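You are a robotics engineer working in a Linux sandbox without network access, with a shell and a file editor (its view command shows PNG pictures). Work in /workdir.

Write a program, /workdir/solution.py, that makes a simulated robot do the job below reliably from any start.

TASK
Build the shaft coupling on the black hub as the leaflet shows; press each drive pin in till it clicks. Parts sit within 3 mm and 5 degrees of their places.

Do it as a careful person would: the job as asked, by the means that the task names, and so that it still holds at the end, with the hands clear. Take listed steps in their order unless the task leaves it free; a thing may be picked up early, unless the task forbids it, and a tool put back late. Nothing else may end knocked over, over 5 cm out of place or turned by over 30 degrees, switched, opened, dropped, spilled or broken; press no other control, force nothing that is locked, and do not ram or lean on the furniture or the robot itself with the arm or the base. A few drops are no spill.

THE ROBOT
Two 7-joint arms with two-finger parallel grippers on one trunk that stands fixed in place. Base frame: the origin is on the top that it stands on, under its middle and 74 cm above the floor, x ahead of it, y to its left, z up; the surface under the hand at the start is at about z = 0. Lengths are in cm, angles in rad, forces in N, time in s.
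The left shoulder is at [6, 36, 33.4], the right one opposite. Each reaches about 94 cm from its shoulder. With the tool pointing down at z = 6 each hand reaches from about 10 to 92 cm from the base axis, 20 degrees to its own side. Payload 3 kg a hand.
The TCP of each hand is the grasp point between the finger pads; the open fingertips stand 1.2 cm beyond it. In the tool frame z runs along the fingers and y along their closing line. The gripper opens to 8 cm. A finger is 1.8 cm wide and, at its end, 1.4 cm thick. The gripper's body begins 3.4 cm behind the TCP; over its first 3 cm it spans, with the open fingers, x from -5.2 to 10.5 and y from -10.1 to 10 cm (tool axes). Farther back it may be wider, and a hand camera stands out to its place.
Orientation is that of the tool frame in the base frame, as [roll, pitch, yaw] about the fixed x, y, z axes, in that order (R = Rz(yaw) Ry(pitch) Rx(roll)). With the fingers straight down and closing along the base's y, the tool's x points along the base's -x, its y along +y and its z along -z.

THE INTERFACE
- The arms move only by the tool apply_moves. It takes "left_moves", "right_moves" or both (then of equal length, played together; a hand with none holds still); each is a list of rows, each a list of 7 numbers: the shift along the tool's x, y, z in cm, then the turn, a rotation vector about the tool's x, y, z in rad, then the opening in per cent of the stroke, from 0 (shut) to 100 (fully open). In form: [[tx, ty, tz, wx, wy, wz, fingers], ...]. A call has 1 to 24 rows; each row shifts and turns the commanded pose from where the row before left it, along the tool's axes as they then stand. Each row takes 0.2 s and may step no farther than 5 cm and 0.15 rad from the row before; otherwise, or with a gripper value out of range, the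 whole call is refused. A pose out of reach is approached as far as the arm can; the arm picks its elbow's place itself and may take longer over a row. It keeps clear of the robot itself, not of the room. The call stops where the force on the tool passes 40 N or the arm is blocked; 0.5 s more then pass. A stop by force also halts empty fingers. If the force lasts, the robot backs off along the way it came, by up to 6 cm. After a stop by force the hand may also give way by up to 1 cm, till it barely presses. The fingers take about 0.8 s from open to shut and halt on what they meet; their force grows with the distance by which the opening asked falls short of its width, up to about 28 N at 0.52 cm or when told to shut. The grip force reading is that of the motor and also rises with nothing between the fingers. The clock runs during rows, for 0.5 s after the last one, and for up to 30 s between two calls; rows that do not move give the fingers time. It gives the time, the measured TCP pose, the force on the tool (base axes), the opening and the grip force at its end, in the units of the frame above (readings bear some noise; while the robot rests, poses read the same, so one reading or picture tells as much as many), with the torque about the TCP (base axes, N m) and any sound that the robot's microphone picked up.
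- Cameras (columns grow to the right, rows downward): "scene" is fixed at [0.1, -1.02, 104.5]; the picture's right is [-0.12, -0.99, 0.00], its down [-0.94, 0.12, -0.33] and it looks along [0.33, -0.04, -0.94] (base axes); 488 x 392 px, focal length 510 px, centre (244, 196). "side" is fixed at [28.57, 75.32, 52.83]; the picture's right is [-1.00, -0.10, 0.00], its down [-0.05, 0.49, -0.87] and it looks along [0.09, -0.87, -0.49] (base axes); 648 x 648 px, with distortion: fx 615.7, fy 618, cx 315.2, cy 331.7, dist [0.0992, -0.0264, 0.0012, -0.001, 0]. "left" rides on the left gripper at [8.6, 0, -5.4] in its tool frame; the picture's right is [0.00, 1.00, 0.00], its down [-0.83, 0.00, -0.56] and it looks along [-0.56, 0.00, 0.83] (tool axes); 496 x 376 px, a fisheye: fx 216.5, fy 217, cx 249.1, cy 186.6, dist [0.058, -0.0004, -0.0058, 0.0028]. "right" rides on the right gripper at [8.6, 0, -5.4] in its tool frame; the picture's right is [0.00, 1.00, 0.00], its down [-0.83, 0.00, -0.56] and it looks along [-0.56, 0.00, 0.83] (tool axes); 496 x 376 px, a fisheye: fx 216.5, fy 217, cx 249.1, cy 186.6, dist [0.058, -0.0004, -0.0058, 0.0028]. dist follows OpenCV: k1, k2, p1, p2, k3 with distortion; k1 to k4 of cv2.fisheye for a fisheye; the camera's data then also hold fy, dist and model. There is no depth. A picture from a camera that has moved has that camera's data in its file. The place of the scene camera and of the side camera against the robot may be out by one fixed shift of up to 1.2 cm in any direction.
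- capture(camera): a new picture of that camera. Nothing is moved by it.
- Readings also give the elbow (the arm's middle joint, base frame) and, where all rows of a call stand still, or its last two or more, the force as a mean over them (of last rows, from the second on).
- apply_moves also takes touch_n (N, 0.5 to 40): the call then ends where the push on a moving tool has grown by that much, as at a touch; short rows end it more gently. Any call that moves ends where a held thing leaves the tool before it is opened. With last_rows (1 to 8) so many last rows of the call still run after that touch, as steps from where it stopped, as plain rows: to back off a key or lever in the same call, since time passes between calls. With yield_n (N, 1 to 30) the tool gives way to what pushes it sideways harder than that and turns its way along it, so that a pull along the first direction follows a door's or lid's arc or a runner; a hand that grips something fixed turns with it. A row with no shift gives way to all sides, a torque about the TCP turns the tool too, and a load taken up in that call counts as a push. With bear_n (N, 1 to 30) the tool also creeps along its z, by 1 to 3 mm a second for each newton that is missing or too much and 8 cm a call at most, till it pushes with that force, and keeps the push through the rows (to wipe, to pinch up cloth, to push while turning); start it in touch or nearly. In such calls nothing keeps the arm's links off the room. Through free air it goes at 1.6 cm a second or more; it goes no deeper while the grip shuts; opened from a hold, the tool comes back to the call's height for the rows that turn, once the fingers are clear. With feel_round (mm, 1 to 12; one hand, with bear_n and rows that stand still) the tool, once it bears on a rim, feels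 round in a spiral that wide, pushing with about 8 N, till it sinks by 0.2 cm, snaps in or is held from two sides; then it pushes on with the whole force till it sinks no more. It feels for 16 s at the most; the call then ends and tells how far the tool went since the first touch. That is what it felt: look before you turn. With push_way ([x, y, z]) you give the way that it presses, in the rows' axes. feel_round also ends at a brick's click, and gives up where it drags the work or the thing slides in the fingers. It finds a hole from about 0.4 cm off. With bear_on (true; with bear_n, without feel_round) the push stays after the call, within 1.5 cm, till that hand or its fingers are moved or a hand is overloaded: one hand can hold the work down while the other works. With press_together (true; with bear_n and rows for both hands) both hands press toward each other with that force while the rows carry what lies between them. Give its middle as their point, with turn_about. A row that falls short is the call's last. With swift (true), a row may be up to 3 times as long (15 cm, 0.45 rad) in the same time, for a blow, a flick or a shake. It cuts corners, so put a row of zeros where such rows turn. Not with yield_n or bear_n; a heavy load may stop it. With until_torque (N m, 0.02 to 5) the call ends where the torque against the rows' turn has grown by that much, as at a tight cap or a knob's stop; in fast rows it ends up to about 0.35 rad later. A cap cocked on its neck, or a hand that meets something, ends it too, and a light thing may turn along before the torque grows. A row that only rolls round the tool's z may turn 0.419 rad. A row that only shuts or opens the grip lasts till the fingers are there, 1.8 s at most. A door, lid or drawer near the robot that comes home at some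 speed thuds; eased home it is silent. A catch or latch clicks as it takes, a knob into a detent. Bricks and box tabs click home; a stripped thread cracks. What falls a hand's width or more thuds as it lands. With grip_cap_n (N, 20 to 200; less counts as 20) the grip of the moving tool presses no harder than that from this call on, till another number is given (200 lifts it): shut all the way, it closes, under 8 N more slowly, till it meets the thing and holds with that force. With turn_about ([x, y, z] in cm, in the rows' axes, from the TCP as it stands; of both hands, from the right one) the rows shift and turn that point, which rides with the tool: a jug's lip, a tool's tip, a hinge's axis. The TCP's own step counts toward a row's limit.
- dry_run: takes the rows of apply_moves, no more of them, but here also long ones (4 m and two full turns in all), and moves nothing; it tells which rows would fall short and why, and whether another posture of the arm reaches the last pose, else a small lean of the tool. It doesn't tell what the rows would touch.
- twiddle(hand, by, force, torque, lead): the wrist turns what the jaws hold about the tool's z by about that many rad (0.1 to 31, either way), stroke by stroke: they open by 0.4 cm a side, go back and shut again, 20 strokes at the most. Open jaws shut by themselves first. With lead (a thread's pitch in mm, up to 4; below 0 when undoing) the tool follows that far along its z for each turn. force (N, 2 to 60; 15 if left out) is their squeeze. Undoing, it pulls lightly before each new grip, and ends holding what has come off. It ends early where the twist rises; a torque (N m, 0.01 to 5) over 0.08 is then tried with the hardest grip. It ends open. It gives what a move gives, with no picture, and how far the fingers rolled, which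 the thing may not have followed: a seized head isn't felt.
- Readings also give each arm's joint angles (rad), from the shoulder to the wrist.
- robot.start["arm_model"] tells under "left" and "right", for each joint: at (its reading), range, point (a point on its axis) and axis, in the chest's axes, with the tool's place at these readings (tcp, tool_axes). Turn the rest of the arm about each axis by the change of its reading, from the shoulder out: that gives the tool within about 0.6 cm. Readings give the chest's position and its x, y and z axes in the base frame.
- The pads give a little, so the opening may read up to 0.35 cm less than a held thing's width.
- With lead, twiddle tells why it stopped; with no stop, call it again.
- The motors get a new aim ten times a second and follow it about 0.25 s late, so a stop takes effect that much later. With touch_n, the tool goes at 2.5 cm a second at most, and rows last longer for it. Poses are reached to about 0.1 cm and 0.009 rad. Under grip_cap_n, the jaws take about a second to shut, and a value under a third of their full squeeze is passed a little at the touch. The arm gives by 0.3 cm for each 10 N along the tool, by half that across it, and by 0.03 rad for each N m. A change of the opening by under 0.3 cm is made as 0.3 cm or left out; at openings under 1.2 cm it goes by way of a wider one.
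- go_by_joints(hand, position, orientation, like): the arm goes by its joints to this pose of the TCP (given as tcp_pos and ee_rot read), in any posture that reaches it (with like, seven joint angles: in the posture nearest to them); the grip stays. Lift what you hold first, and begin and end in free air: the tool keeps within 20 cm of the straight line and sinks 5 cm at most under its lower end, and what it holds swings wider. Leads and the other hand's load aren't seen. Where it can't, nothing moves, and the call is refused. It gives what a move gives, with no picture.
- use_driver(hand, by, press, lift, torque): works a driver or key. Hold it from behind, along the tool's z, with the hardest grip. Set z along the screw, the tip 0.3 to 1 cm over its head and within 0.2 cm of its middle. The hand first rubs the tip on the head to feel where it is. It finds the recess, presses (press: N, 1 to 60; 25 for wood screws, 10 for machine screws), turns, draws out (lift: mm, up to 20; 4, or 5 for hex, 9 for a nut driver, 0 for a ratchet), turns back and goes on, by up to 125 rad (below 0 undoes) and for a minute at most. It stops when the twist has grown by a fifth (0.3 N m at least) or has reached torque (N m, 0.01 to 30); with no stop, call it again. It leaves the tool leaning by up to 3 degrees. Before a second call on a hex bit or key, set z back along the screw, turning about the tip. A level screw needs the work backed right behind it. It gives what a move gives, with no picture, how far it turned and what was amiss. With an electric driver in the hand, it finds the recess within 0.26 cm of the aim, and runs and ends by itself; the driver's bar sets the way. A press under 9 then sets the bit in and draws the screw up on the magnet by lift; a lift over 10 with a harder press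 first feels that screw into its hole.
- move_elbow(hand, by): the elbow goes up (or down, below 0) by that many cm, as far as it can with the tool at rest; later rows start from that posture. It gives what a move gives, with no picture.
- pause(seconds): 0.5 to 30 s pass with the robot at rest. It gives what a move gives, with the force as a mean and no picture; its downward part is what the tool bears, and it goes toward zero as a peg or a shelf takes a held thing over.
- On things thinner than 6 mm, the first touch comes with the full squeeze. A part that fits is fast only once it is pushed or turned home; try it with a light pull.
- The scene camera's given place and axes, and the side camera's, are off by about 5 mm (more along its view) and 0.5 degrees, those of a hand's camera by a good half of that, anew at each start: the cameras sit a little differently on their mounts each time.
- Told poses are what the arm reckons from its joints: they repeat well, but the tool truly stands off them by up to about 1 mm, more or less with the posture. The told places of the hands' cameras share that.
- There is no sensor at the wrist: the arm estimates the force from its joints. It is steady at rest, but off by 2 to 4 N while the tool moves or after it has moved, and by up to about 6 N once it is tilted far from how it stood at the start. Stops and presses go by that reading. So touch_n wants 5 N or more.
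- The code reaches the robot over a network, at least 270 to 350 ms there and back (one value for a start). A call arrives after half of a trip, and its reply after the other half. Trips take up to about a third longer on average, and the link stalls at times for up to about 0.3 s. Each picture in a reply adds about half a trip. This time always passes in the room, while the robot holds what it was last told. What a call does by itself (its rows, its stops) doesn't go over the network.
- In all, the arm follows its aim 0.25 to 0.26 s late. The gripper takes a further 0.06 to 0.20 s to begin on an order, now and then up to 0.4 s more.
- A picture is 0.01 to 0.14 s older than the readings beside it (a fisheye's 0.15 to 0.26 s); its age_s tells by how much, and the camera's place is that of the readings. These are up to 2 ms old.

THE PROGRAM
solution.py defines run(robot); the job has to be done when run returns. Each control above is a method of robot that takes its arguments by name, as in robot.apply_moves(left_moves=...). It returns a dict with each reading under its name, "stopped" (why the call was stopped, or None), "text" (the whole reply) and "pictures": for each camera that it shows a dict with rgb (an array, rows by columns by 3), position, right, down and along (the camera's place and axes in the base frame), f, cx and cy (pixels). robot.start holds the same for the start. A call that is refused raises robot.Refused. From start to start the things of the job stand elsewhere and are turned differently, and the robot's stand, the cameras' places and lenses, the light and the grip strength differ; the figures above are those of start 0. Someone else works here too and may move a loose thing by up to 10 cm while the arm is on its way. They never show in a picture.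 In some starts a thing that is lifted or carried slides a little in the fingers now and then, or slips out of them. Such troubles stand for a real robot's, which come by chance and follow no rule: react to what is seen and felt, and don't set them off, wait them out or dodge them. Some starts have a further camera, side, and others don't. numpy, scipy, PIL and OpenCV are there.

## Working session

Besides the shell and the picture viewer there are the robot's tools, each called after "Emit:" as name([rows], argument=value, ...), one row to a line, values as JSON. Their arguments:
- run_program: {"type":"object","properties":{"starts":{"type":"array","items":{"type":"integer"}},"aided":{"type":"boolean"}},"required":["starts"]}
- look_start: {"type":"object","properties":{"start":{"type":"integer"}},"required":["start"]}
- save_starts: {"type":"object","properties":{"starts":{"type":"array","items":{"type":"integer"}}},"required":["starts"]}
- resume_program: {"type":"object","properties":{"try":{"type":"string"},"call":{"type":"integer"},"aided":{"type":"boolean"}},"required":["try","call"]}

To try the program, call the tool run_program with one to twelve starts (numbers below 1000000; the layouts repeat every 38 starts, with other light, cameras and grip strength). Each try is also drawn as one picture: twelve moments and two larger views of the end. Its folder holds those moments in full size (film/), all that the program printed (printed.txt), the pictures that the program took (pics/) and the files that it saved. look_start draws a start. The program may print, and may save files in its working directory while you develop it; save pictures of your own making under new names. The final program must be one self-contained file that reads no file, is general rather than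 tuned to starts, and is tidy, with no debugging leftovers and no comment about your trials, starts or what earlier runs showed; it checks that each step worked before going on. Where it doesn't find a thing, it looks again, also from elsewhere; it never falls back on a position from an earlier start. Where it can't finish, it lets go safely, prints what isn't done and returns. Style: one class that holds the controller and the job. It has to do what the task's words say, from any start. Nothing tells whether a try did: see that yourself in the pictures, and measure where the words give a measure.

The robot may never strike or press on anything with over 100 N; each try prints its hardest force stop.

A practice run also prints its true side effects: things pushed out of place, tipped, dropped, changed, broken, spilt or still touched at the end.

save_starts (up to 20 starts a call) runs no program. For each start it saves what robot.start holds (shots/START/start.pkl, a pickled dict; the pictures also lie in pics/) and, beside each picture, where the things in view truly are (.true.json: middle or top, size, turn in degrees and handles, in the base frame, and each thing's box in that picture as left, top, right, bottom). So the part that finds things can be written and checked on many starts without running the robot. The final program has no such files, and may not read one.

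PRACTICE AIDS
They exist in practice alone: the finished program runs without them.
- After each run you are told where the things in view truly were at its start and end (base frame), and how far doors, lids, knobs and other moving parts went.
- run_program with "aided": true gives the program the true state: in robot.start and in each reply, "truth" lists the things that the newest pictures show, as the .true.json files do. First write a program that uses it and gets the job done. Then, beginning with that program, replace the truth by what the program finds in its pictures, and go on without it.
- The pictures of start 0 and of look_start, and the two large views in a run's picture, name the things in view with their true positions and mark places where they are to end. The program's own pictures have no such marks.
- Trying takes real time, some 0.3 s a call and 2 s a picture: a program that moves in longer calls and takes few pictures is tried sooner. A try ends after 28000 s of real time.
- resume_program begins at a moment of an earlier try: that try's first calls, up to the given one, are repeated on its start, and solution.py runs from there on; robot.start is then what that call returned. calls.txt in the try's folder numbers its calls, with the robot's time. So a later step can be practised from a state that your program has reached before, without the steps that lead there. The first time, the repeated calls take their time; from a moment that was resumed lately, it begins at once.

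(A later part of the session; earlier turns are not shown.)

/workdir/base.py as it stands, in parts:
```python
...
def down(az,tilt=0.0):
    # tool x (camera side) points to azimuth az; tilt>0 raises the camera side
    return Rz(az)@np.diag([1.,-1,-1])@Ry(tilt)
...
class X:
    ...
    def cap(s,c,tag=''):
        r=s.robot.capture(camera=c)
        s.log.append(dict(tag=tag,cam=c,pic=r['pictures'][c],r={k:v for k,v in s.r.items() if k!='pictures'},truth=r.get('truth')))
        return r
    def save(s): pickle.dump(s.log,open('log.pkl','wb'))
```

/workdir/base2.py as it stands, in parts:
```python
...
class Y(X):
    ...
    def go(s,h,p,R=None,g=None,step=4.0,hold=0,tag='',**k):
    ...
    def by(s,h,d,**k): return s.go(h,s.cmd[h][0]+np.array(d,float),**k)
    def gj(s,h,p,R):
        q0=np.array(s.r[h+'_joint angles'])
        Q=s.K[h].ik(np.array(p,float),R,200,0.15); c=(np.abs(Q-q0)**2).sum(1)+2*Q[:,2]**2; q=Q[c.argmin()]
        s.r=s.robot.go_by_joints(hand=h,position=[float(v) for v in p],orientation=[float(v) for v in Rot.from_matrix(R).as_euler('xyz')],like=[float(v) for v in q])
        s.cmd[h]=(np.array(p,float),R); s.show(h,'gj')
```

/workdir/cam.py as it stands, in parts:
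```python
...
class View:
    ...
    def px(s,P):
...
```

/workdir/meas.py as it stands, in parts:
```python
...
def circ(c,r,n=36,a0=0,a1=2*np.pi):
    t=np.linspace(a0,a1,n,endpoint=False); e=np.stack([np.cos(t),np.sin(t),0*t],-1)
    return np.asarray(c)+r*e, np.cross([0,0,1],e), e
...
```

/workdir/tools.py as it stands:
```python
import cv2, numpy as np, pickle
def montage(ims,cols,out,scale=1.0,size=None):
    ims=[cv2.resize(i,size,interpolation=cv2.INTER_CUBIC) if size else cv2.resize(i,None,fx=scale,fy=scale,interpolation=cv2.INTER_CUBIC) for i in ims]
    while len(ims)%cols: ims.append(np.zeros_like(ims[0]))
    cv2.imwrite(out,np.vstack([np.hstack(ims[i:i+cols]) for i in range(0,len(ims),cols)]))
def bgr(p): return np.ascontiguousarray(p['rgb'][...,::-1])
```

View /workdir/v/a.png

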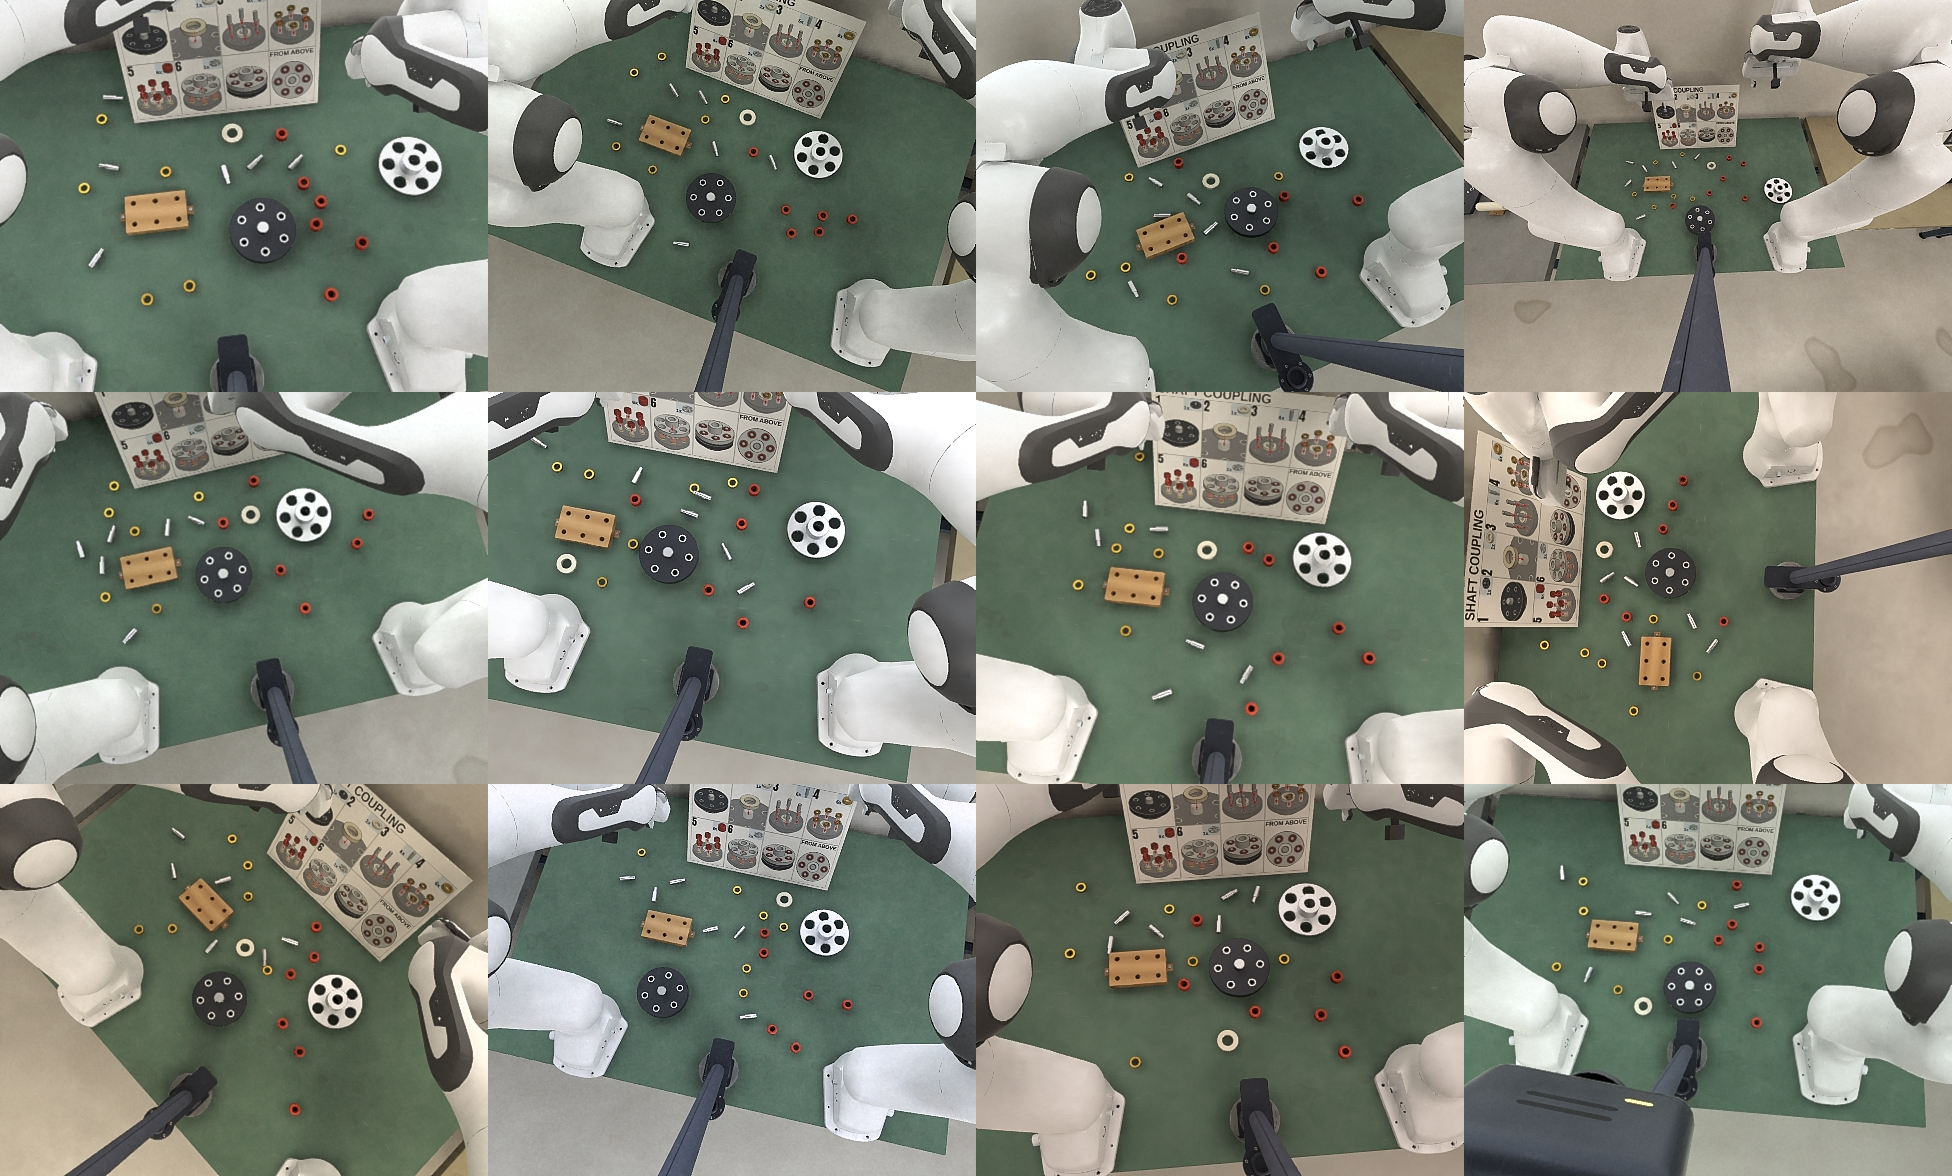

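```bash
cd /workdir; ls runs/003_start0/pics runs/005_start0/pics runs/007_start8/pics | head -80; cut -c1-220 runs/007_start8/printed.txt | grep -n -B4 -A2 "passed its limit" | head -40;  cut -c1-220 runs/007_start1/printed.txt | grep -n -B4 -A2 "passed its limit" | head -40; cat solution.py | tail -50
```

```text
runs/003_start0/pics:
000_left.json
000_left.png
000_right.json
000_right.png
000_scene.json
000_scene.png
000_side.json
000_side.png
002_left.json
002_left.png
006_left.json
006_left.png
008_left.json
008_left.png
012_left.json
012_left.png
014_left.json
014_left.png
018_left.json
018_left.png
020_left.json
020_left.png
023_left.json
023_left.png
025_left.json
025_left.png
027_side.json
027_side.png
028_left.json
028_left.png
031_right.json
031_right.png
033_right.json
033_right.png
038_right.json
038_right.png

runs/005_start0/pics:
000_left.json
000_left.png
000_right.json
000_right.png
000_scene.json
000_scene.png
000_side.json
000_side.png
005_left.json
005_left.png
019_left.json
019_left.png
022_left.json
022_left.png
024_left.json
024_left.png
030_left.json
030_left.png
032_left.json
032_left.png
033_side.json
033_side.png
064_left.json
064_left.png
065_side.json
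065_side.png
069_left.json
069_left.png
070_side.json
070_side.png

runs/007_start8/pics:
000_left.json
000_left.png
000_right.json
000_right.png
000_scene.json
000_scene.png
000_side.json
000_side.png
001_scene.json
28-> PART brass collar [34.6  9.4  0. ] 0
29-> high 72.6  8.0 0.0 []
30-> hover 74.5  3.8 0.0 []
31-> near 75.8  3.8 0.1 []
32:> shut 78.9 ([0.64, -1.39, 1.79], 0) 2.61 2.0 ['stopped in row 1 (left hand): the force on the tool passed its limit at 40 N (the readings are from after the stop); the commanded pose is now the measured one']
33-> up3 81.1 ([0.61, -1.52, 4.69], 0) 0.0 23.0 []
34-> up10 82.3 ([0.71, -1.69, 11.81], 0) 0.0 23.5 []
    def gj(s,h,p,R):
        q0=np.array(s.r[h+'_joint angles'])
        Q=s.K[h].ik(np.array(p,float),R,200,0.15); c=(np.abs(Q-q0)**2).sum(1)+2*Q[:,2]**2; q=Q[c.argmin()]
        s.r=s.robot.go_by_joints(hand=h,position=[float(v) for v in p],orientation=[float(v) for v in Rot.from_matrix(R).as_euler('xyz')],like=[float(v) for v in q])
        s.cmd[h]=(np.array(p,float),R); s.show(h,'gj')
def run(robot):
    x=Y(robot); x.show=lambda *a:None
    import builtins
    T0=x.cap('scene')['truth']
    def cur(): return x.r['truth']
    def find(n,p):
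        T=[t for t in cur() if t['name']==n]
        return min(T,key=lambda t:np.linalg.norm(np.array(t['centre'])-p)) if T else None
    state={'T':T0}
    def check(h,tag,n=None):
        p,R=pose(x.r,h)
        ex=[l for l in x.r['text'].split('\n') if not l.startswith(('left_','right_','chest','time','left joints','right joints','stops so'))]
        s=''
        if n:
            t=find(n,p); s=(np.round(R.T@(np.array(t['centre'])-p),2).tolist(),t['tilt'])
        for t in state['T']:
            u=find(t['name'],np.array(t['centre']))
            if t['name']!=n and u and np.linalg.norm(np.array(u['centre'])-t['centre'])>0.3: print('   MOVED',t['name'],t['centre'],u['centre'],t['yaw'],u['yaw'])
        state['T']=cur()
        print('>',tag,x.r['time_s'],s,x.r[h+'_width'],x.r[h+'_grip_force'],ex)
    cnt=0
    for n,zg,g0 in (('rubber buffer',2.0,50),('brass collar',1.3,48)):
      for t in [t for t in T0 if t['name']==n]:
        c=np.array(t['centre']); h='right' if c[1]<8 else 'left'; o='left' if h=='right' else 'right'
        sh=np.array([6,-36 if h=='right' else 36]); 
        if not(33<np.linalg.norm(c[:2]-sh)<70) or c[0]>50 or c[0]<17: continue
        if any(np.linalg.norm(np.array(u['centre'])[:2]-c[:2])<(13 if 'hub' in u['name'] else 4.5) for u in T0 if u is not t): continue
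        s=1 if o=='left' else -1
        x.gj(o,[35,55*s,35],down(pi+s*0.5))
        c[2]=0; R=down(pi); cnt+=1
        g=0 if n!='rubber buffer' or cnt%2 else 30
        print('> PART',n,c,g)
        x.gj(h,c+[0,0,25],R); check(h,'high'); x.go(h,c+[0,0,8],g=g0); check(h,'hover'); x.go(h,c+[0,0,zg+1.5]); check(h,'near')
        u=find(n,c)
        if np.linalg.norm(np.array(u['centre'])[:2]-c[:2])>0.3: print('> target gone',u['centre']); x.by(h,[0,0,20]); continue
        x.go(h,c+[0,0,zg],step=.3); x.by(h,[0,0,0],g=g,hold=3); check(h,'shut',n); x.cap(h,'shut')
        x.by(h,[0,0,3]); check(h,'up3',n)
        x.by(h,[0,0,7]); check(h,'up10',n)
        x.by(h,[6,6*s,0]); check(h,'side',n)
        x.by(h,[0,0,0],hold=20); check(h,'wait',n)
        x.gj(h,c+[3,0,15],down(pi+.8)); check(h,'gj',n)
        x.gj(h,c+[0,0,12],R); check(h,'gj',n)
        x.go(h,c+[0,0,zg+1]); check(h,'down',n); x.cap(h,'down')
        x.go(h,c+[0,0,zg+.2],step=.2); x.by(h,[0,0,0],g=g0,hold=2); x.by(h,[0,0,20]); x.cap('scene'); check(h,'left')
    x.save()
```

```bash
cd /workdir; python3 -c "
from tools import *
L=pickle.load(open('runs/003_start0/log.pkl','rb'))
print([(l['tag'],l['cam']) for l in L])
ims=[bgr(l['pic']) for l in L if l['cam'] in('left','right')][:12]
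montage(ims,4,'v/a.png',size=(496,376))
for r in ('004','005','006'):
    try: print(r,[(l['tag'],l['cam']) for l in pickle.load(open(f'runs/{r}_start0/log.pkl','rb'))])
    except Exception as e: print(e)
"
```

```text
[('a', 'left'), ('leaf1', 'left'), ('leaf2', 'left'), ('hub1', 'left'), ('hub2', 'left'), ('pin1', 'left'), ('spacer', 'left'), ('block', 'left'), ('collar', 'left'), ('side', 'side'), ('shut', 'left'), ('driven', 'right'), ('driven2', 'right'), ('buf', 'right')]
004 [('prof', 'side'), ('t-0.8', 'side'), ('t0.8', 'side'), ('t1.2', 'side')]
005 [('above', 'left'), ('at', 'left'), ('shut', 'left'), ('lift', 'left'), ('h2', 'left'), ('h04', 'left'), ('side', 'side'), ('in', 'left'), ('side2', 'side'), ('out', 'left'), ('side3', 'side')]
006 [('brass collar', 'left'), ('brass collar', 'left'), ('brass collar', 'left'), ('brass collar', 'left'), ('brass collar', 'left'), ('brass collar', 'left'), ('brass collar', 'left'), ('brass collar', 'left'), ('rubber buffer', 'left'), ('rubber buffer', 'left'), ('rubber buffer', 'left'), ('rubber buffer', 'left'), ('rubber buffer', 'left'), ('rubber buffer', 'left'), ('rubber buffer', 'left'), ('rubber buffer', 'left'), ('nylon spacer', 'left'), ('nylon spacer', 'left'), ('nylon spacer', 'left'), ('nylon spacer', 'left'), ('nylon spacer', 'left'), ('nylon spacer', 'left'), ('nylon spacer', 'left'), ('nylon spacer', 'left')]
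```

View /workdir/v/a.png

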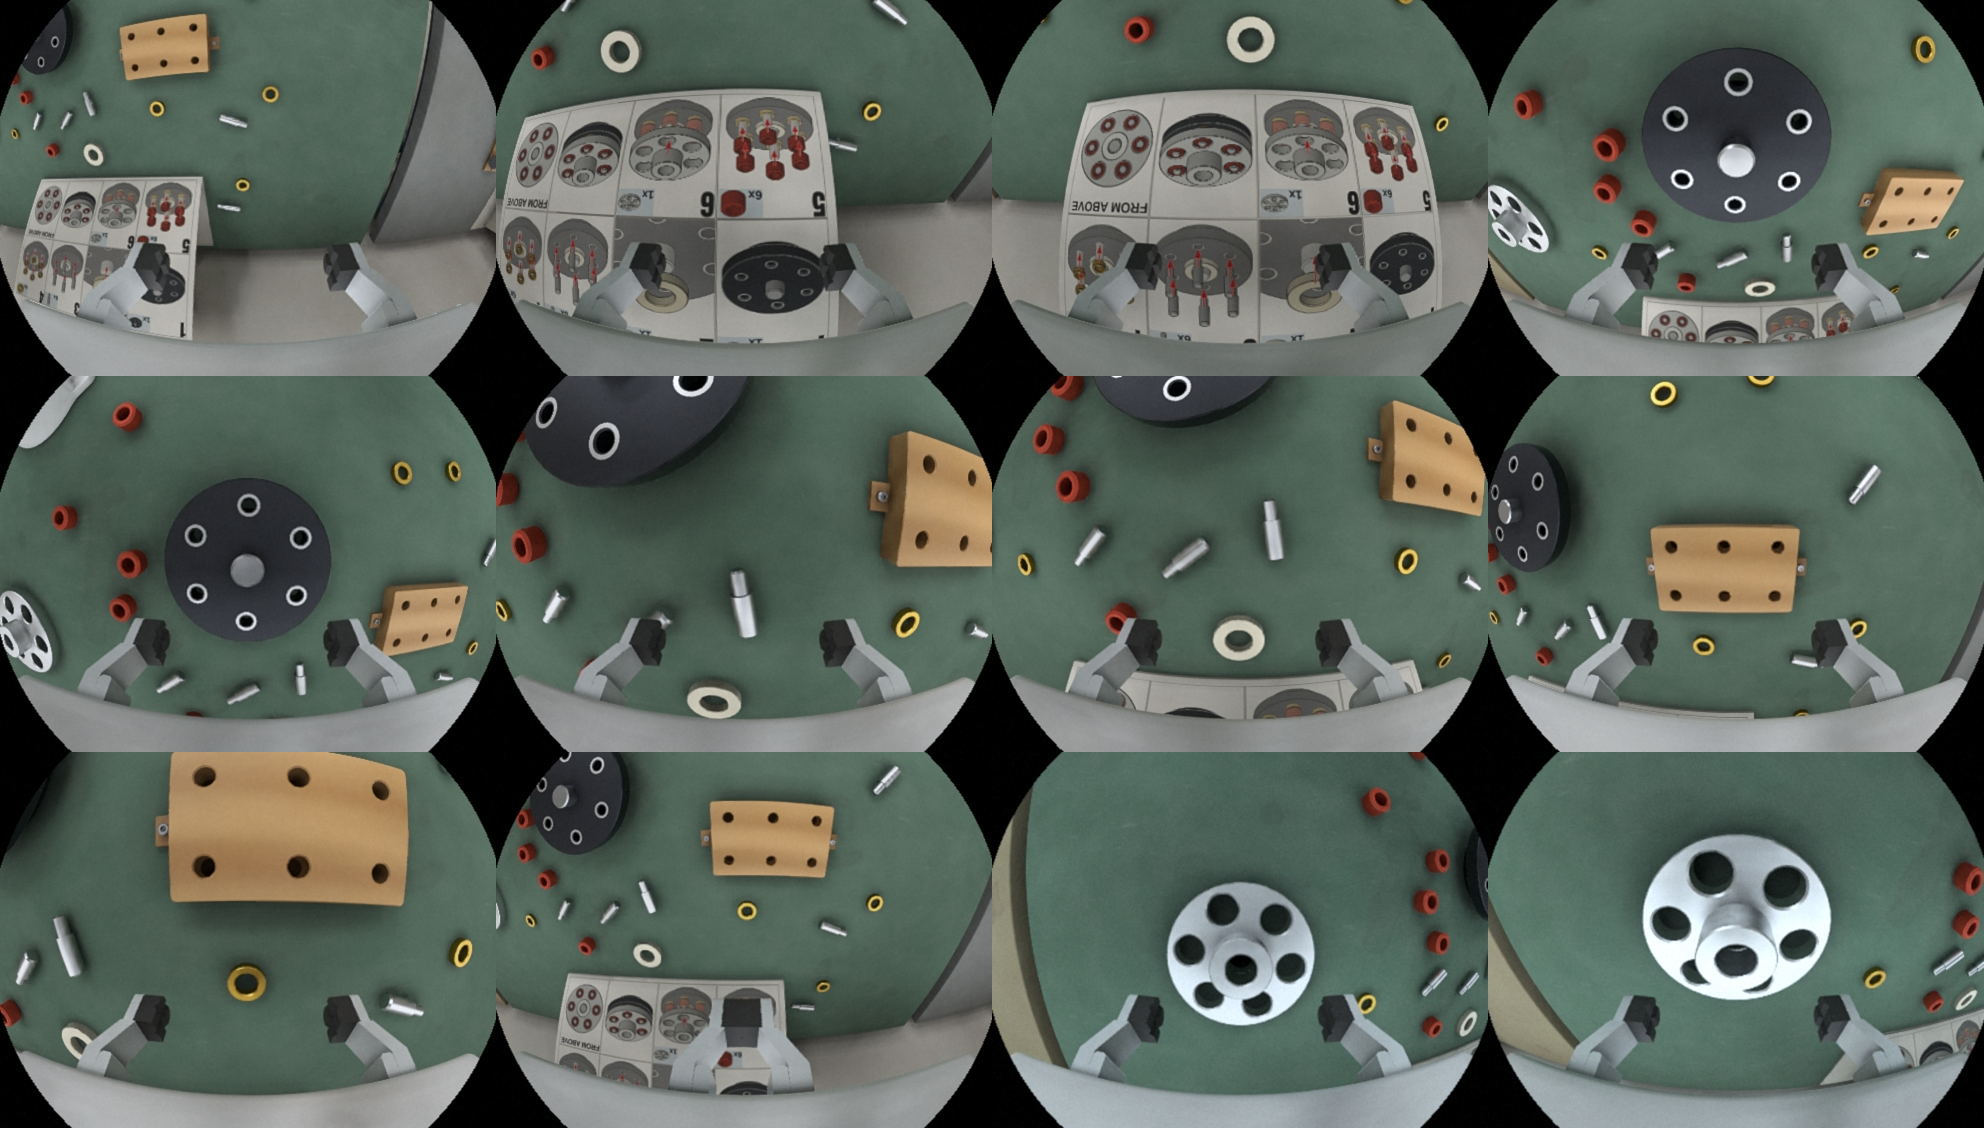

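```bash
cd /workdir; cut -c1-200 runs/007_start8/printed.txt | head -48; echo ------; cut -c1-200 runs/007_start1/printed.txt | head -14; grep -n "stop" runs/007_start*/printed.txt | cut -c1-170;  grep -n "MOVED" runs/007_start*/printed.txt | cut -c1-170
```

```text
> PART rubber buffer [38.   4.5  0. ] 0
> high 5.3  8.0 0.1 []
> hover 7.1  4.0 0.0 []
> near 8.4  4.0 0.1 []
> shut 12.4 ([-0.0, 0.03, 0.95], 0) 1.83 30.3 []
> up3 14.0 ([-0.03, 0.01, 0.95], 0) 1.83 29.9 []
> up10 15.3 ([-0.05, 0.08, 0.91], 0) 1.83 29.8 []
> side 16.7 ([0.01, 0.01, 0.92], 0) 1.83 30.4 []
> wait 21.8 ([-0.01, 0.04, 0.91], 0) 1.83 29.9 []
> gj 24.2 ([-0.04, -0.03, 0.91], 0) 1.83 30.2 []
> gj 26.4 ([-0.01, 0.04, 0.97], 0) 1.83 29.8 []
> down 27.9 ([-0.02, 0.05, 0.92], 0) 1.83 30.2 []
   MOVED rubber buffer [38.0, 4.6, 2.1] [38.0, 4.5, 1.0] 162.0 163.0
> left 33.8  4.03 0.0 []
> PART rubber buffer [27.8 -3.1  0. ] 30
> high 37.2  4.03 0.1 []
> hover 39.0  4.03 0.0 []
> near 40.3  4.03 0.1 []
> shut 44.6 ([-0.02, 0.04, 1.01], 0) 2.49 2.3 []
> up3 46.8 ([-0.0, -0.01, 2.29], 0) 2.41 0.0 []
> up10 48.1 ([-0.14, -0.01, 10.95], 0) 2.41 0.1 []
> side 49.5 ([-4.27, 1.61, 10.91], 0) 2.41 0.1 []
> wait 54.6 ([-4.25, 1.6, 10.95], 0) 2.41 0.0 []
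> gj 56.8 ([2.02, 2.12, 14.03], 0) 2.41 0.1 []
> gj 59.1 ([-0.13, -0.04, 11.02], 0) 2.41 0.0 []
> down 60.5 ([0.01, -0.02, 2.04], 0) 2.44 0.4 []
> left 66.8  4.0 0.2 []
> PART brass collar [34.6  9.4  0. ] 0
> high 72.6  8.0 0.0 []
> hover 74.5  3.8 0.0 []
> near 75.8  3.8 0.1 []
> shut 78.9 ([0.64, -1.39, 1.79], 0) 2.61 2.0 ['stopped in row 1 (left hand): the force on the tool passed its limit at 40 N (the readings are from after the stop); the commanded pose is now the measu
> up3 81.1 ([0.61, -1.52, 4.69], 0) 0.0 23.0 []
> up10 82.3 ([0.71, -1.69, 11.81], 0) 0.0 23.5 []
> side 83.8 ([6.66, 4.35, 11.74], 0) 0.0 23.6 []
> wait 88.8 ([6.66, 4.35, 11.76], 0) 0.0 23.9 []
> gj 90.8 ([3.53, 1.54, 14.58], 0) 0.0 23.2 []
> gj 92.8 ([0.54, -1.48, 11.61], 0) 0.0 23.5 []
> down 94.3 ([0.5, -1.54, 1.97], 0) 0.0 23.7 []
> left 101.0  3.8 0.0 []
> PART brass collar [44.9 27.3  0. ] 0
> high 104.5  3.8 0.1 []
> hover 106.4  3.8 0.0 []
> near 107.7  3.8 0.0 []
> shut 111.6 ([-0.04, 0.01, 0.93], 0) 2.26 30.1 []
> up3 113.2 ([-0.02, -0.06, 0.92], 0) 2.23 29.6 []
> up10 114.5 ([0.07, 0.02, 0.88], 0) 2.23 29.6 []
> side 116.0 ([-0.01, -0.05, 0.92], 0) 2.23 30.3 []
------
> PART rubber buffer [22.2 -6.   0. ] 0
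> high 4.8  7.99 0.1 []
> hover 6.6  4.0 0.1 []
   MOVED rubber buffer [22.2, -6.0, 1.0] [26.6, -5.5, 1.0] 44.0 50.0
> near 7.9  4.0 0.1 []
> target gone [26.6, -5.5, 1.0]
> PART rubber buffer [34.4  8.   0. ] 30
   MOVED rubber buffer [26.6, -5.5, 1.0] [31.0, -5.1, 1.0] 50.0 50.0
> high 14.9  7.99 0.0 []
> hover 16.7  4.0 0.0 []
> near 18.0  4.0 0.0 []
> shut 21.6 ([0.05, -0.09, 0.9], 0) 2.48 3.0 []
> up3 23.2 ([0.05, -0.06, 0.96], 0) 2.48 3.2 []
> up10 24.4 ([0.02, -0.1, 0.86], 1) 2.48 3.0 []
runs/007_start3/printed.txt:19:> shut 44.5 ([-0.01, -0.07, 1.03], 0) 2.38 5.1 ['head pan, tilt: [-0.04, 1.161]', 'stopped in row 4 (right hand): the held thing left the t
runs/007_start3/printed.txt:47:> shut 106.4 ([0.01, -0.08, 1.0], 0) 2.01 22.8 ['head pan, tilt: [-0.04, 1.161]', 'stopped in row 4 (right hand): the held thing left the t
runs/007_start3/printed.txt:48:> up3 108.0 ([-0.72, 4.02, 3.8], 168) 2.35 0.1 ['head pan, tilt: [-0.04, 1.161]', 'stopped in row 1 (right hand): the held thing left the t
runs/007_start4/printed.txt:19:> shut 44.1 ([0.01, 0.1, 1.0], 0) 2.02 20.4 ['stopped in row 3 (right hand): the held thing left the tool; the commanded pose is now the me
runs/007_start8/printed.txt:32:> shut 78.9 ([0.64, -1.39, 1.79], 0) 2.61 2.0 ['stopped in row 1 (left hand): the force on the tool passed its limit at 40 N (the readings 
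runs/007_start1/printed.txt:4:   MOVED rubber buffer [22.2, -6.0, 1.0] [26.6, -5.5, 1.0] 44.0 50.0
runs/007_start1/printed.txt:8:   MOVED rubber buffer [26.6, -5.5, 1.0] [31.0, -5.1, 1.0] 50.0 50.0
runs/007_start1/printed.txt:20:   MOVED rubber buffer [34.3, 7.9, 2.1] [34.4, 8.0, 1.0] -146.0 -146.0
runs/007_start1/printed.txt:34:   MOVED brass collar [38.6, 24.2, 1.4] [38.6, 24.2, 0.4] 124.0 124.0
runs/007_start1/printed.txt:48:   MOVED brass collar [46.5, 21.1, 1.5] [46.4, 21.0, 0.4] 45.0 45.0
runs/007_start1/printed.txt:62:   MOVED brass collar [44.6, 48.9, 1.4] [44.6, 48.9, 0.4] 82.0 82.0
runs/007_start2/printed.txt:13:   MOVED brass collar [39.4, -21.1, 1.4] [39.4, -21.1, 0.4] 20.0 20.0
runs/007_start3/printed.txt:13:   MOVED rubber buffer [45.3, -22.0, 2.0] [45.3, -22.0, 1.0] 11.0 12.0
runs/007_start3/printed.txt:27:   MOVED rubber buffer [28.8, -3.2, 2.0] [28.8, -3.2, 1.0] 84.0 85.0
runs/007_start3/printed.txt:41:   MOVED rubber buffer [49.2, -14.7, 1.8] [49.2, -14.7, 1.0] 74.0 74.0
runs/007_start3/printed.txt:55:   MOVED rubber buffer [37.4, -6.2, 1.0] [37.4, -5.6, 1.0] 128.0 131.0
runs/007_start3/printed.txt:69:   MOVED brass collar [48.4, 25.0, 1.4] [48.4, 25.1, 0.4] -17.0 -17.0
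runs/007_start4/printed.txt:13:   MOVED rubber buffer [27.4, -8.3, 2.1] [27.4, -8.3, 1.0] -62.0 -62.0
runs/007_start4/printed.txt:27:   MOVED rubber buffer [42.1, 2.9, 2.0] [42.1, 2.9, 1.0] 0.0 0.0
runs/007_start4/printed.txt:41:   MOVED brass collar [45.1, 24.8, 1.4] [45.1, 24.8, 0.4] 135.0 135.0
runs/007_start5/printed.txt:13:   MOVED rubber buffer [37.8, -3.0, 2.0] [37.8, -3.0, 1.0] -46.0 -46.0
runs/007_start5/printed.txt:27:   MOVED rubber buffer [38.8, 23.1, 2.0] [38.8, 23.1, 1.0] 62.0 62.0
runs/007_start5/printed.txt:41:   MOVED rubber buffer [46.7, -4.3, 2.0] [46.7, -4.3, 1.0] -82.0 -81.0
runs/007_start5/printed.txt:55:   MOVED brass collar [47.7, 1.1, 1.4] [47.7, 1.1, 0.4] -11.0 -11.0
runs/007_start5/printed.txt:69:   MOVED brass collar [43.1, 35.6, 1.4] [43.1, 35.6, 0.4] -50.0 -50.0
runs/007_start5/printed.txt:83:   MOVED brass collar [43.4, 43.7, 1.4] [43.4, 43.7, 0.4] -113.0 -113.0
runs/007_start5/printed.txt:97:   MOVED brass collar [44.5, 9.9, 1.4] [44.6, 9.9, 0.4] 80.0 80.0
runs/007_start6/printed.txt:13:   MOVED rubber buffer [47.7, -2.2, 2.0] [47.6, -2.2, 1.0] 61.0 61.0
runs/007_start6/printed.txt:27:   MOVED brass collar [44.1, 19.0, 1.4] [44.1, 19.0, 0.4] 41.0 41.0
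runs/007_start6/printed.txt:41:   MOVED brass collar [44.3, 29.3, 1.4] [44.4, 29.2, 0.4] -103.0 -103.0
runs/007_start6/printed.txt:55:   MOVED brass collar [49.9, 27.1, 1.4] [49.9, 27.1, 0.4] -1.0 -1.0
runs/007_start7/printed.txt:3:   MOVED rubber buffer [49.8, 6.8, 1.0] [50.7, 9.2, 1.0] -116.0 -106.0
runs/007_start7/printed.txt:5:   MOVED rubber buffer [50.7, 9.2, 1.0] [51.8, 12.1, 1.0] -106.0 -107.0
runs/007_start7/printed.txt:20:   MOVED rubber buffer [43.3, 11.4, 2.1] [43.3, 11.4, 1.0] -98.0 -98.0
runs/007_start7/printed.txt:34:   MOVED brass collar [40.1, 36.5, 1.3] [40.1, 36.4, 0.4] -73.0 -73.0
runs/007_start7/printed.txt:48:   MOVED brass collar [36.2, 11.8, 1.4] [36.2, 11.8, 0.4] 76.0 76.0
runs/007_start7/printed.txt:62:   MOVED brass collar [49.4, 24.3, 1.5] [49.4, 24.3, 0.4] -76.0 -76.0
runs/007_start8/printed.txt:13:   MOVED rubber buffer [38.0, 4.6, 2.1] [38.0, 4.5, 1.0] 162.0 163.0
runs/007_start8/printed.txt:53:   MOVED brass collar [44.9, 27.2, 1.4] [44.9, 27.3, 0.4] -105.0 -105.0
```

```bash
cd /workdir; cat > exp.py <<'EOF'
def run(robot):
    x=Y(robot)
    def pin():
        return [t for t in x.r['truth'] if t['name']=='drive pin']
    c=np.array([41.8,-2.5,0]); a=np.radians(-170); d=np.array([np.cos(a),np.sin(a),0])
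    p=c+0.4*d
    x.gj('right',[30,-45,30],down(pi))
    x.gj('left',p+[0,0,16],down(a)); x.go('left',p+[0,0,3],g=35); x.go('left',p+[0,0,1.35],step=.3); x.by('left',[0,0,0],g=0,hold=2); x.cap('left','held')
    x.by('left',[0,0,12])
    H=np.array([38,5,16.])
    RG=down(pi/2,-pi/4)
    x.gj('left',H,RG)
    ax=RG[:,0]; end=H+RG@np.array([-2.65,0,0.65])
    RR=down(-pi/2,-pi/4)
    print(ax,RR[:,2])
    T=end+ax*0.2
    x.go('right',x.cmd['right'][0],g=35)
    x.gj('right',T-ax*8,RR); x.cap('right','r8'); x.cap('left','l8')
    for k in (4,2,1,0):
        x.go('right',T-ax*k,step=.5)
        if k==2: x.cap('right','r2')
    x.cap('right','r0'); x.cap('left','l0'); x.cap('side','s0')
    x.by('right',[0,0,0],g=0,hold=2); print(x.r['left_contact_force']); x.cap('right','rs')
    x.by('left',[0,0,0],g=35,hold=2)
    x.by('left',-RG[:,2]*8); x.cap('right','ro'); x.cap('left','lo')
    x.gj('left',[30,45,30],down(pi))
    a=np.radians(179); hole=np.array([27.9,-8.6,0])+4.7*np.array([np.cos(a),np.sin(a),0])
    x.gj('right',hole+[0,0,14],down(0)); x.cap('right','h14')
    x.go('right',hole+[0,0,8.6]); x.cap('right','h8')
    for z in np.arange(8.2,6.1,-0.25):
        x.go('right',hole+[0,0,z],step=.15)
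        if 'snap' in x.r['text'] or x.r['stopped']: break
    x.cap('right','in')
    x.by('right',[0,0,0],g=30,hold=2); x.by('right',[0,0,6]); x.cap('right','out')
    x.save()
EOF
cat base.py kin.py base2.py exp.py > solution.py
```

```text
(no output)
```

Emit:
run_program(starts=[0], aided=true)

```text
start 0: the program crashed; ended at 13 s after 8 calls; force stops 0; side effects: pc pin0 is still touched; picture: runs/008_start0/film.png
truly, at the start (base frame, cm): driving hub middle [27.9, -8.6, 2.7], turned 179.0 degrees; brass collar middle [58.8, 23.9, 0.4], turned -175.0 degrees; rubber buffer middle [33.0, -21.9, 1.0], turned 19.0 degrees; brass collar middle [18.8, 7.5, 0.4], turned -16.0 degrees; rubber buffer middle [49.8, -15.9, 1.0], turned -127.0 degrees; brass collar middle [44.7, -28.4, 0.4], turned 44.0 degrees; rubber buffer middle [28.2, -20.0, 1.0], turned -169.0 degrees; brass collar middle [44.2, 10.5, 0.4], turned -134.0 degrees; rubber buffer middle [13.5, -20.5, 1.0], turned -105.0 degrees; brass collar middle [42.5, 28.2, 0.4], turned 177.0 degrees; rubber buffer middle [23.1, -28.8, 1.0], turned 177.0 degrees; brass collar middle [17.1, 16.1, 0.4], turned 65.0 degrees; rubber buffer middle [37.7, -18.9, 1.0], turned 92.0 degrees; nylon spacer middle [51.7, -5.0, 0.5], turned 2.0 degrees; driven hub middle [38.9, -42.5, 2.3], turned -101.0 degrees; drive pin middle [41.8, -2.5, 0.7], turned -170.0 degrees
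truly, at the end (base frame, cm): driving hub middle [27.9, -8.6, 2.7], turned 179.0 degrees; brass collar middle [58.8, 23.9, 0.4], turned -175.0 degrees; rubber buffer middle [33.0, -21.9, 1.0], turned 19.0 degrees; brass collar middle [18.8, 7.5, 0.4], turned -16.0 degrees; rubber buffer middle [49.8, -15.9, 1.0], turned -127.0 degrees; brass collar middle [44.7, -28.4, 0.4], turned 44.0 degrees; rubber buffer middle [28.2, -20.0, 1.0], turned -169.0 degrees; brass collar middle [44.2, 10.5, 0.4], turned -134.0 degrees; rubber buffer middle [13.5, -20.5, 1.0], turned -105.0 degrees; brass collar middle [42.5, 28.2, 0.4], turned 177.0 degrees; rubber buffer middle [23.1, -28.8, 1.0], turned 177.0 degrees; brass collar middle [17.1, 16.1, 0.4], turned 65.0 degrees; rubber buffer middle [37.7, -18.9, 1.0], turned 92.0 degrees; nylon spacer middle [51.7, -5.0, 0.5], turned 2.0 degrees; driven hub middle [38.9, -42.5, 2.3], turned -101.0 degrees; drive pin middle [41.8, -2.5, 12.7], turned -80.0 degrees
gj r [ 29.97 -45.01  29.97] err [-0.03 -0.01 -0.03] [-0.002  0.    -0.006] F [1.2, 1.5, -0.1] w 8.0 0.0 t 2.5 []
gj l [41.35 -2.55 16.02] err [-0.06  0.02  0.02] [0.    0.002 0.   ] F [0.1, 0.1, 1.7] w 8.0 0.1 t 4.6 []
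 l [41.46 -2.61  3.  ] err [ 0.05 -0.04  0.  ] [0.    0.    0.002] F [-1.3, -0.6, 3.7] w 2.79 0.0 t 6.2 []
 l [41.4  -2.51  1.32] err [-0.01  0.06 -0.03] [0.    0.    0.002] F [0.3, 0.2, 3.2] w 2.79 0.1 t 8.3 []
 l [41.39 -2.51  1.32] err [-0.02  0.06 -0.03] [0.    0.    0.002] F [0.3, 0.3, 3.2] w 1.28 27.6 t 10.2 []
 l [41.35 -2.52 13.22] err [-0.06  0.05 -0.13] [0.001 0.002 0.   ] F [-0.5, -0.6, 1.1] w 1.28 28.1 t 12.2 []
Traceback (most recent call last):
  File "solution.py", line 112, in run
    x.gj('left',H,RG)
    ~~~~^^^^^^^^^^^^^
  File "solution.py", line 99, in gj
    s.r=s.robot.go_by_joints(hand=h,position=[float(v) for v in p],orientation=[float(v) for v in Rot.from_matrix(R).as_euler('xyz')],like=[float(v) for v in q])
        ~~~~~~~~~~~~~~~~~~~~^^^^^^^^^^^^^^^^^^^^^^^^^^^^^^^^^^^^^^^^^^^^^^^^^^^^^^^^^^^^^^^^^^^^^^^^^^^^^^^^^^^^^^^^^^^^^^^^^^^^^^^^^^^^^^^^^^^^^^^^^^^^^^^^^^^^^
Refused: it found no way there; nothing moved
```

```bash
cd /workdir; python3 -c "
from tools import *
import json,glob
ims=[cv2.imread(f'shots/{i}/pics/000_side.png') for i in (0,3,11,8,9,22)]
montage(ims,3,'v/a.png',size=(648,648))
for i in range(38):
    T={}
    for f in glob.glob(f'shots/{i}/pics/*.true.json'):
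        for t in json.load(open(f))['things']: T[t['name']]=t
    print(i,T['driving hub']['centre'][:2],T.get('driven hub',{}).get('centre',[0,0])[:2],end=' | ')
"
```

```text
0 [27.9, -8.6] [38.9, -42.5] | 1 [17.7, 14.2] [40.1, -9.2] | 2 [31.7, -9.2] [42.2, -36.5] | 3 [14.8, 1.9] [28.8, -37.3] | 4 [29.0, 5.4] [39.8, -17.3] | 5 [27.0, 12.0] [39.7, -20.5] | 6 [33.1, 2.4] [46.5, -19.7] | 7 [31.8, -0.7] [47.1, -22.2] | 8 [20.6, 12.0] [41.2, -8.1] | 9 [16.6, 19.1] [43.2, -20.4] | 10 [32.9, 0.2] [46.7, -17.3] | 11 [16.9, 0.9] [45.6, -31.4] | 12 [33.4, 10.7] [47.2, -16.6] | 13 [16.1, 8.6] [34.5, -9.0] | 14 [15.6, -0.3] [44.9, -18.1] | 15 [19.3, 2.6] [48.9, -20.1] | 16 [32.0, -3.0] [41.2, -30.4] | 17 [32.0, 2.0] [43.8, -18.5] | 18 [24.4, 2.5] [45.1, -27.9] | 19 [13.9, 2.7] [39.1, -23.9] | 20 [31.2, -8.0] [41.2, -41.2] | 21 [32.0, 2.0] [37.2, -14.1] | 22 [21.7, 6.7] [42.1, -0.5] | 23 [29.3, 11.3] [32.3, -13.5] | 24 [32.1, 11.4] [48.1, 6.7] | 25 [24.6, -10.6] [30.2, -41.0] | 26 [35.5, -10.3] [44.4, -36.4] | 27 [26.2, 6.6] [40.9, -19.7] | 28 [18.7, 5.4] [34.8, -22.7] | 29 [31.8, 2.9] [45.9, -19.6] | 30 [34.7, 0.7] [42.2, -31.3] | 31 [28.4, -3.2] [42.9, -38.4] | 32 [32.8, 0.1] [48.3, -12.2] | 33 [32.9, -0.4] [44.3, -21.6] | 34 [25.0, 10.3] [45.8, -13.1] | 35 [22.9, 0.2] [37.5, -20.3] | 36 [29.8, 9.0] [44.4, -18.3] | 37 [25.3, 1.9] [37.7, -29.4] | 
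```

View /workdir/v/a.png

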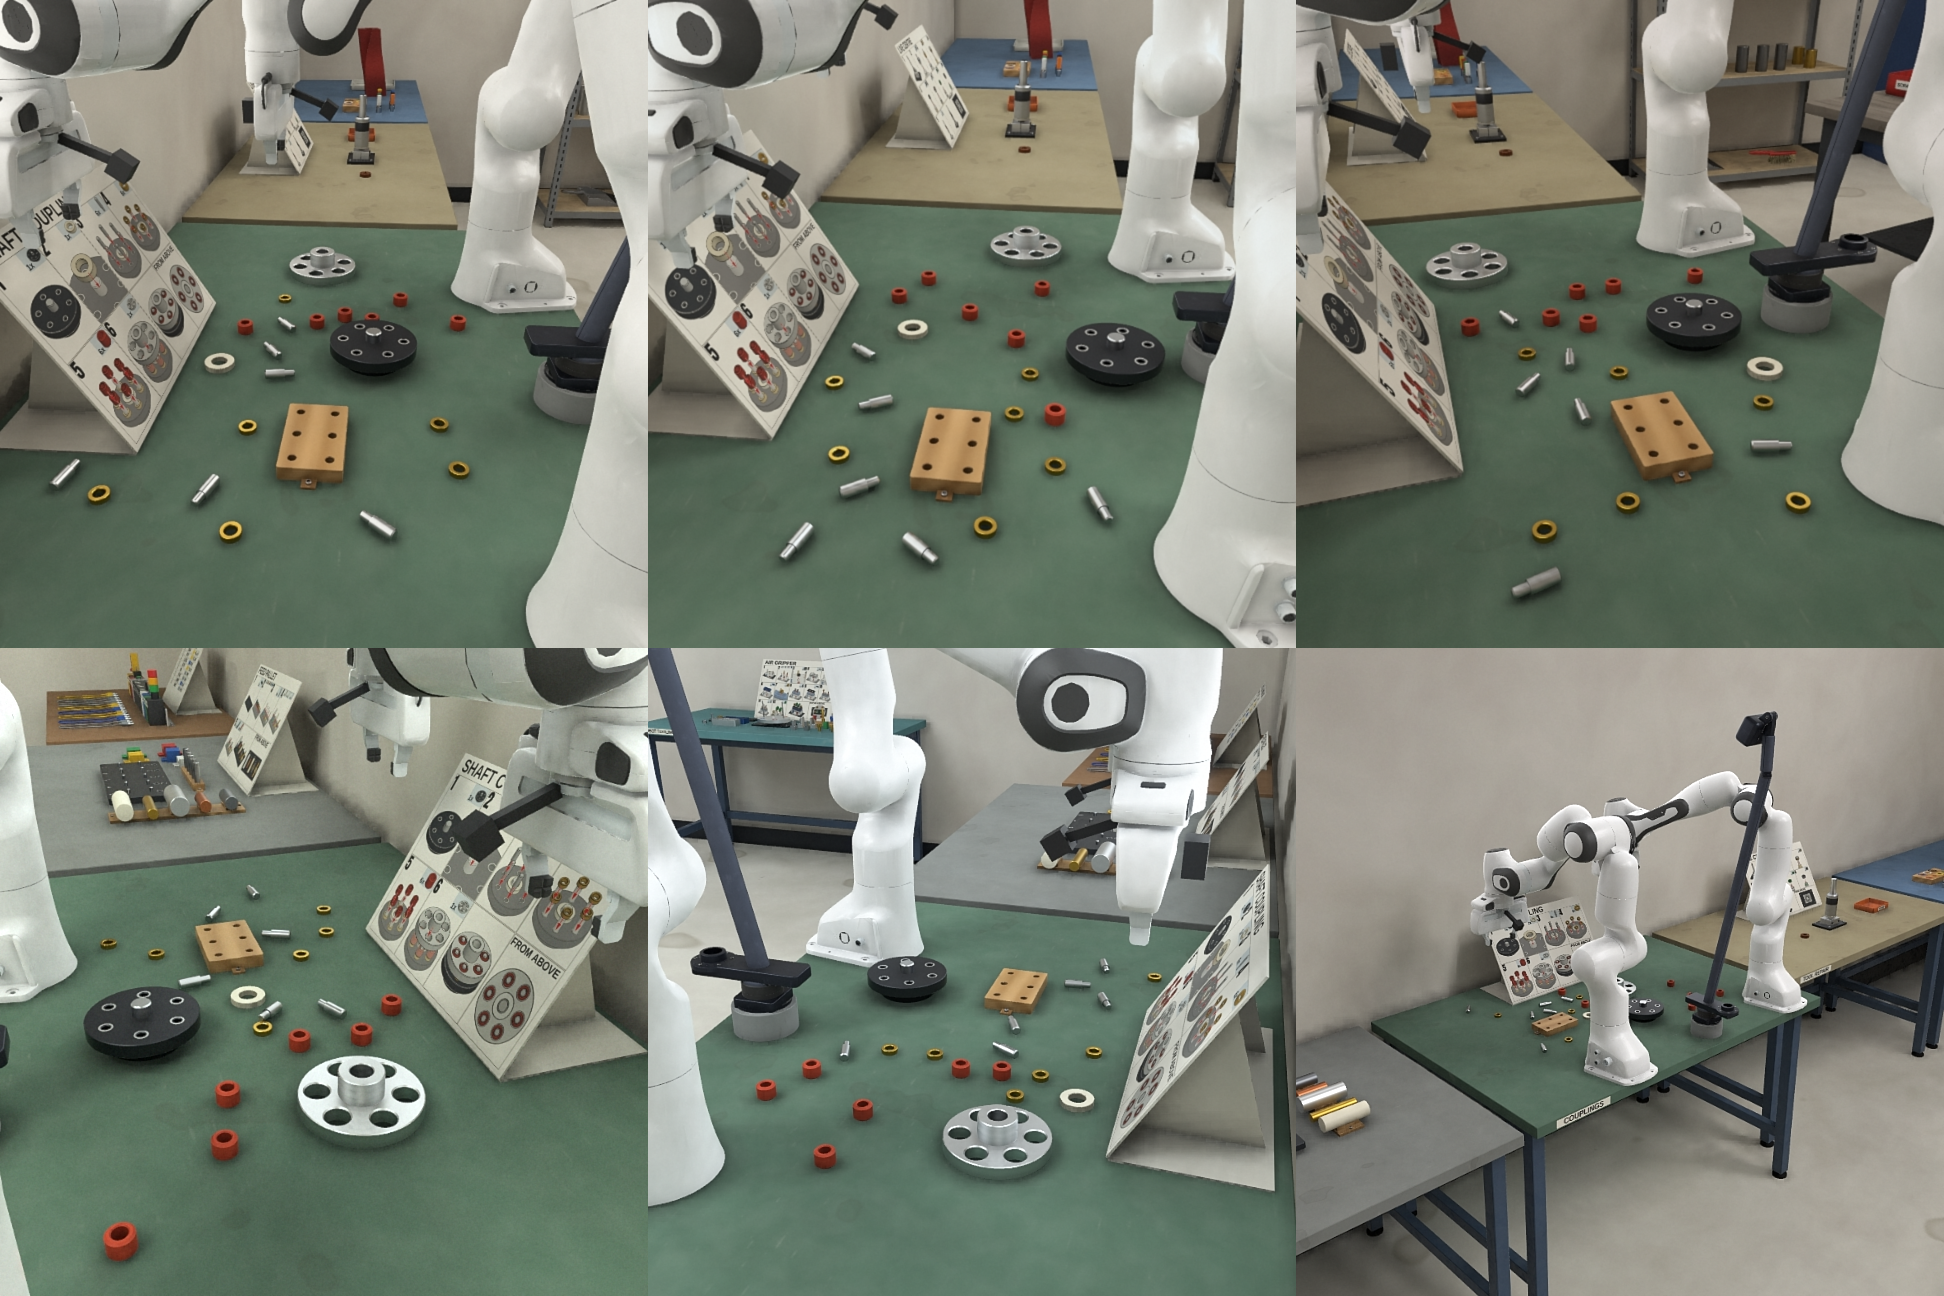

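```bash
cd /workdir; cat > t.py <<'EOF'
from cam import *; from tools import *
from meas import circ
def box(lo,hi):
    L=[]
    for a in range(3):
        b,c=[k for k in range(3) if k!=a]
        for u in (lo[b],hi[b]):
            for w in (lo[c],hi[c]):
                P=np.zeros((2,3)); P[:,a]=lo[a],hi[a]; P[:,b]=u; P[:,c]=w; L.append(P)
    return L
M=[circ([0,0,z],4.8,40)[0] for z in (0,4.5)]+box([-9,-2.5,9],[7,2.5,11])+[np.array([[0,0,10],[-12,0,80.]])]
M+=[circ([6,y,z],8,40)[0] for y in (36,-36) for z in (0,)]
ims=[]
for i,c in ((11,'side'),(9,'side'),(0,'side'),(22,'side'),(0,'scene'),(7,'scene')):
    v=View(pickle.load(open(f'shots/{i}/start.pkl','rb'))['pictures'][c]); k=4
    im=cv2.resize(bgr(v.pic),None,fx=k,fy=k,interpolation=cv2.INTER_CUBIC)
    for P in M: cv2.polylines(im,[((v.px(P)+.5)*k).astype(np.int32)],False,(0,255,255),1)
    u=(v.px(np.array([0,0,7.]))*k).astype(int); im=cv2.copyMakeBorder(im,600,600,600,600,0)
    ims.append(im[u[1]+300:u[1]+850,u[0]+280:u[0]+920])
montage(ims,3,'v/a.png')
EOF
python3 t.py
```

```text
(no output)
```

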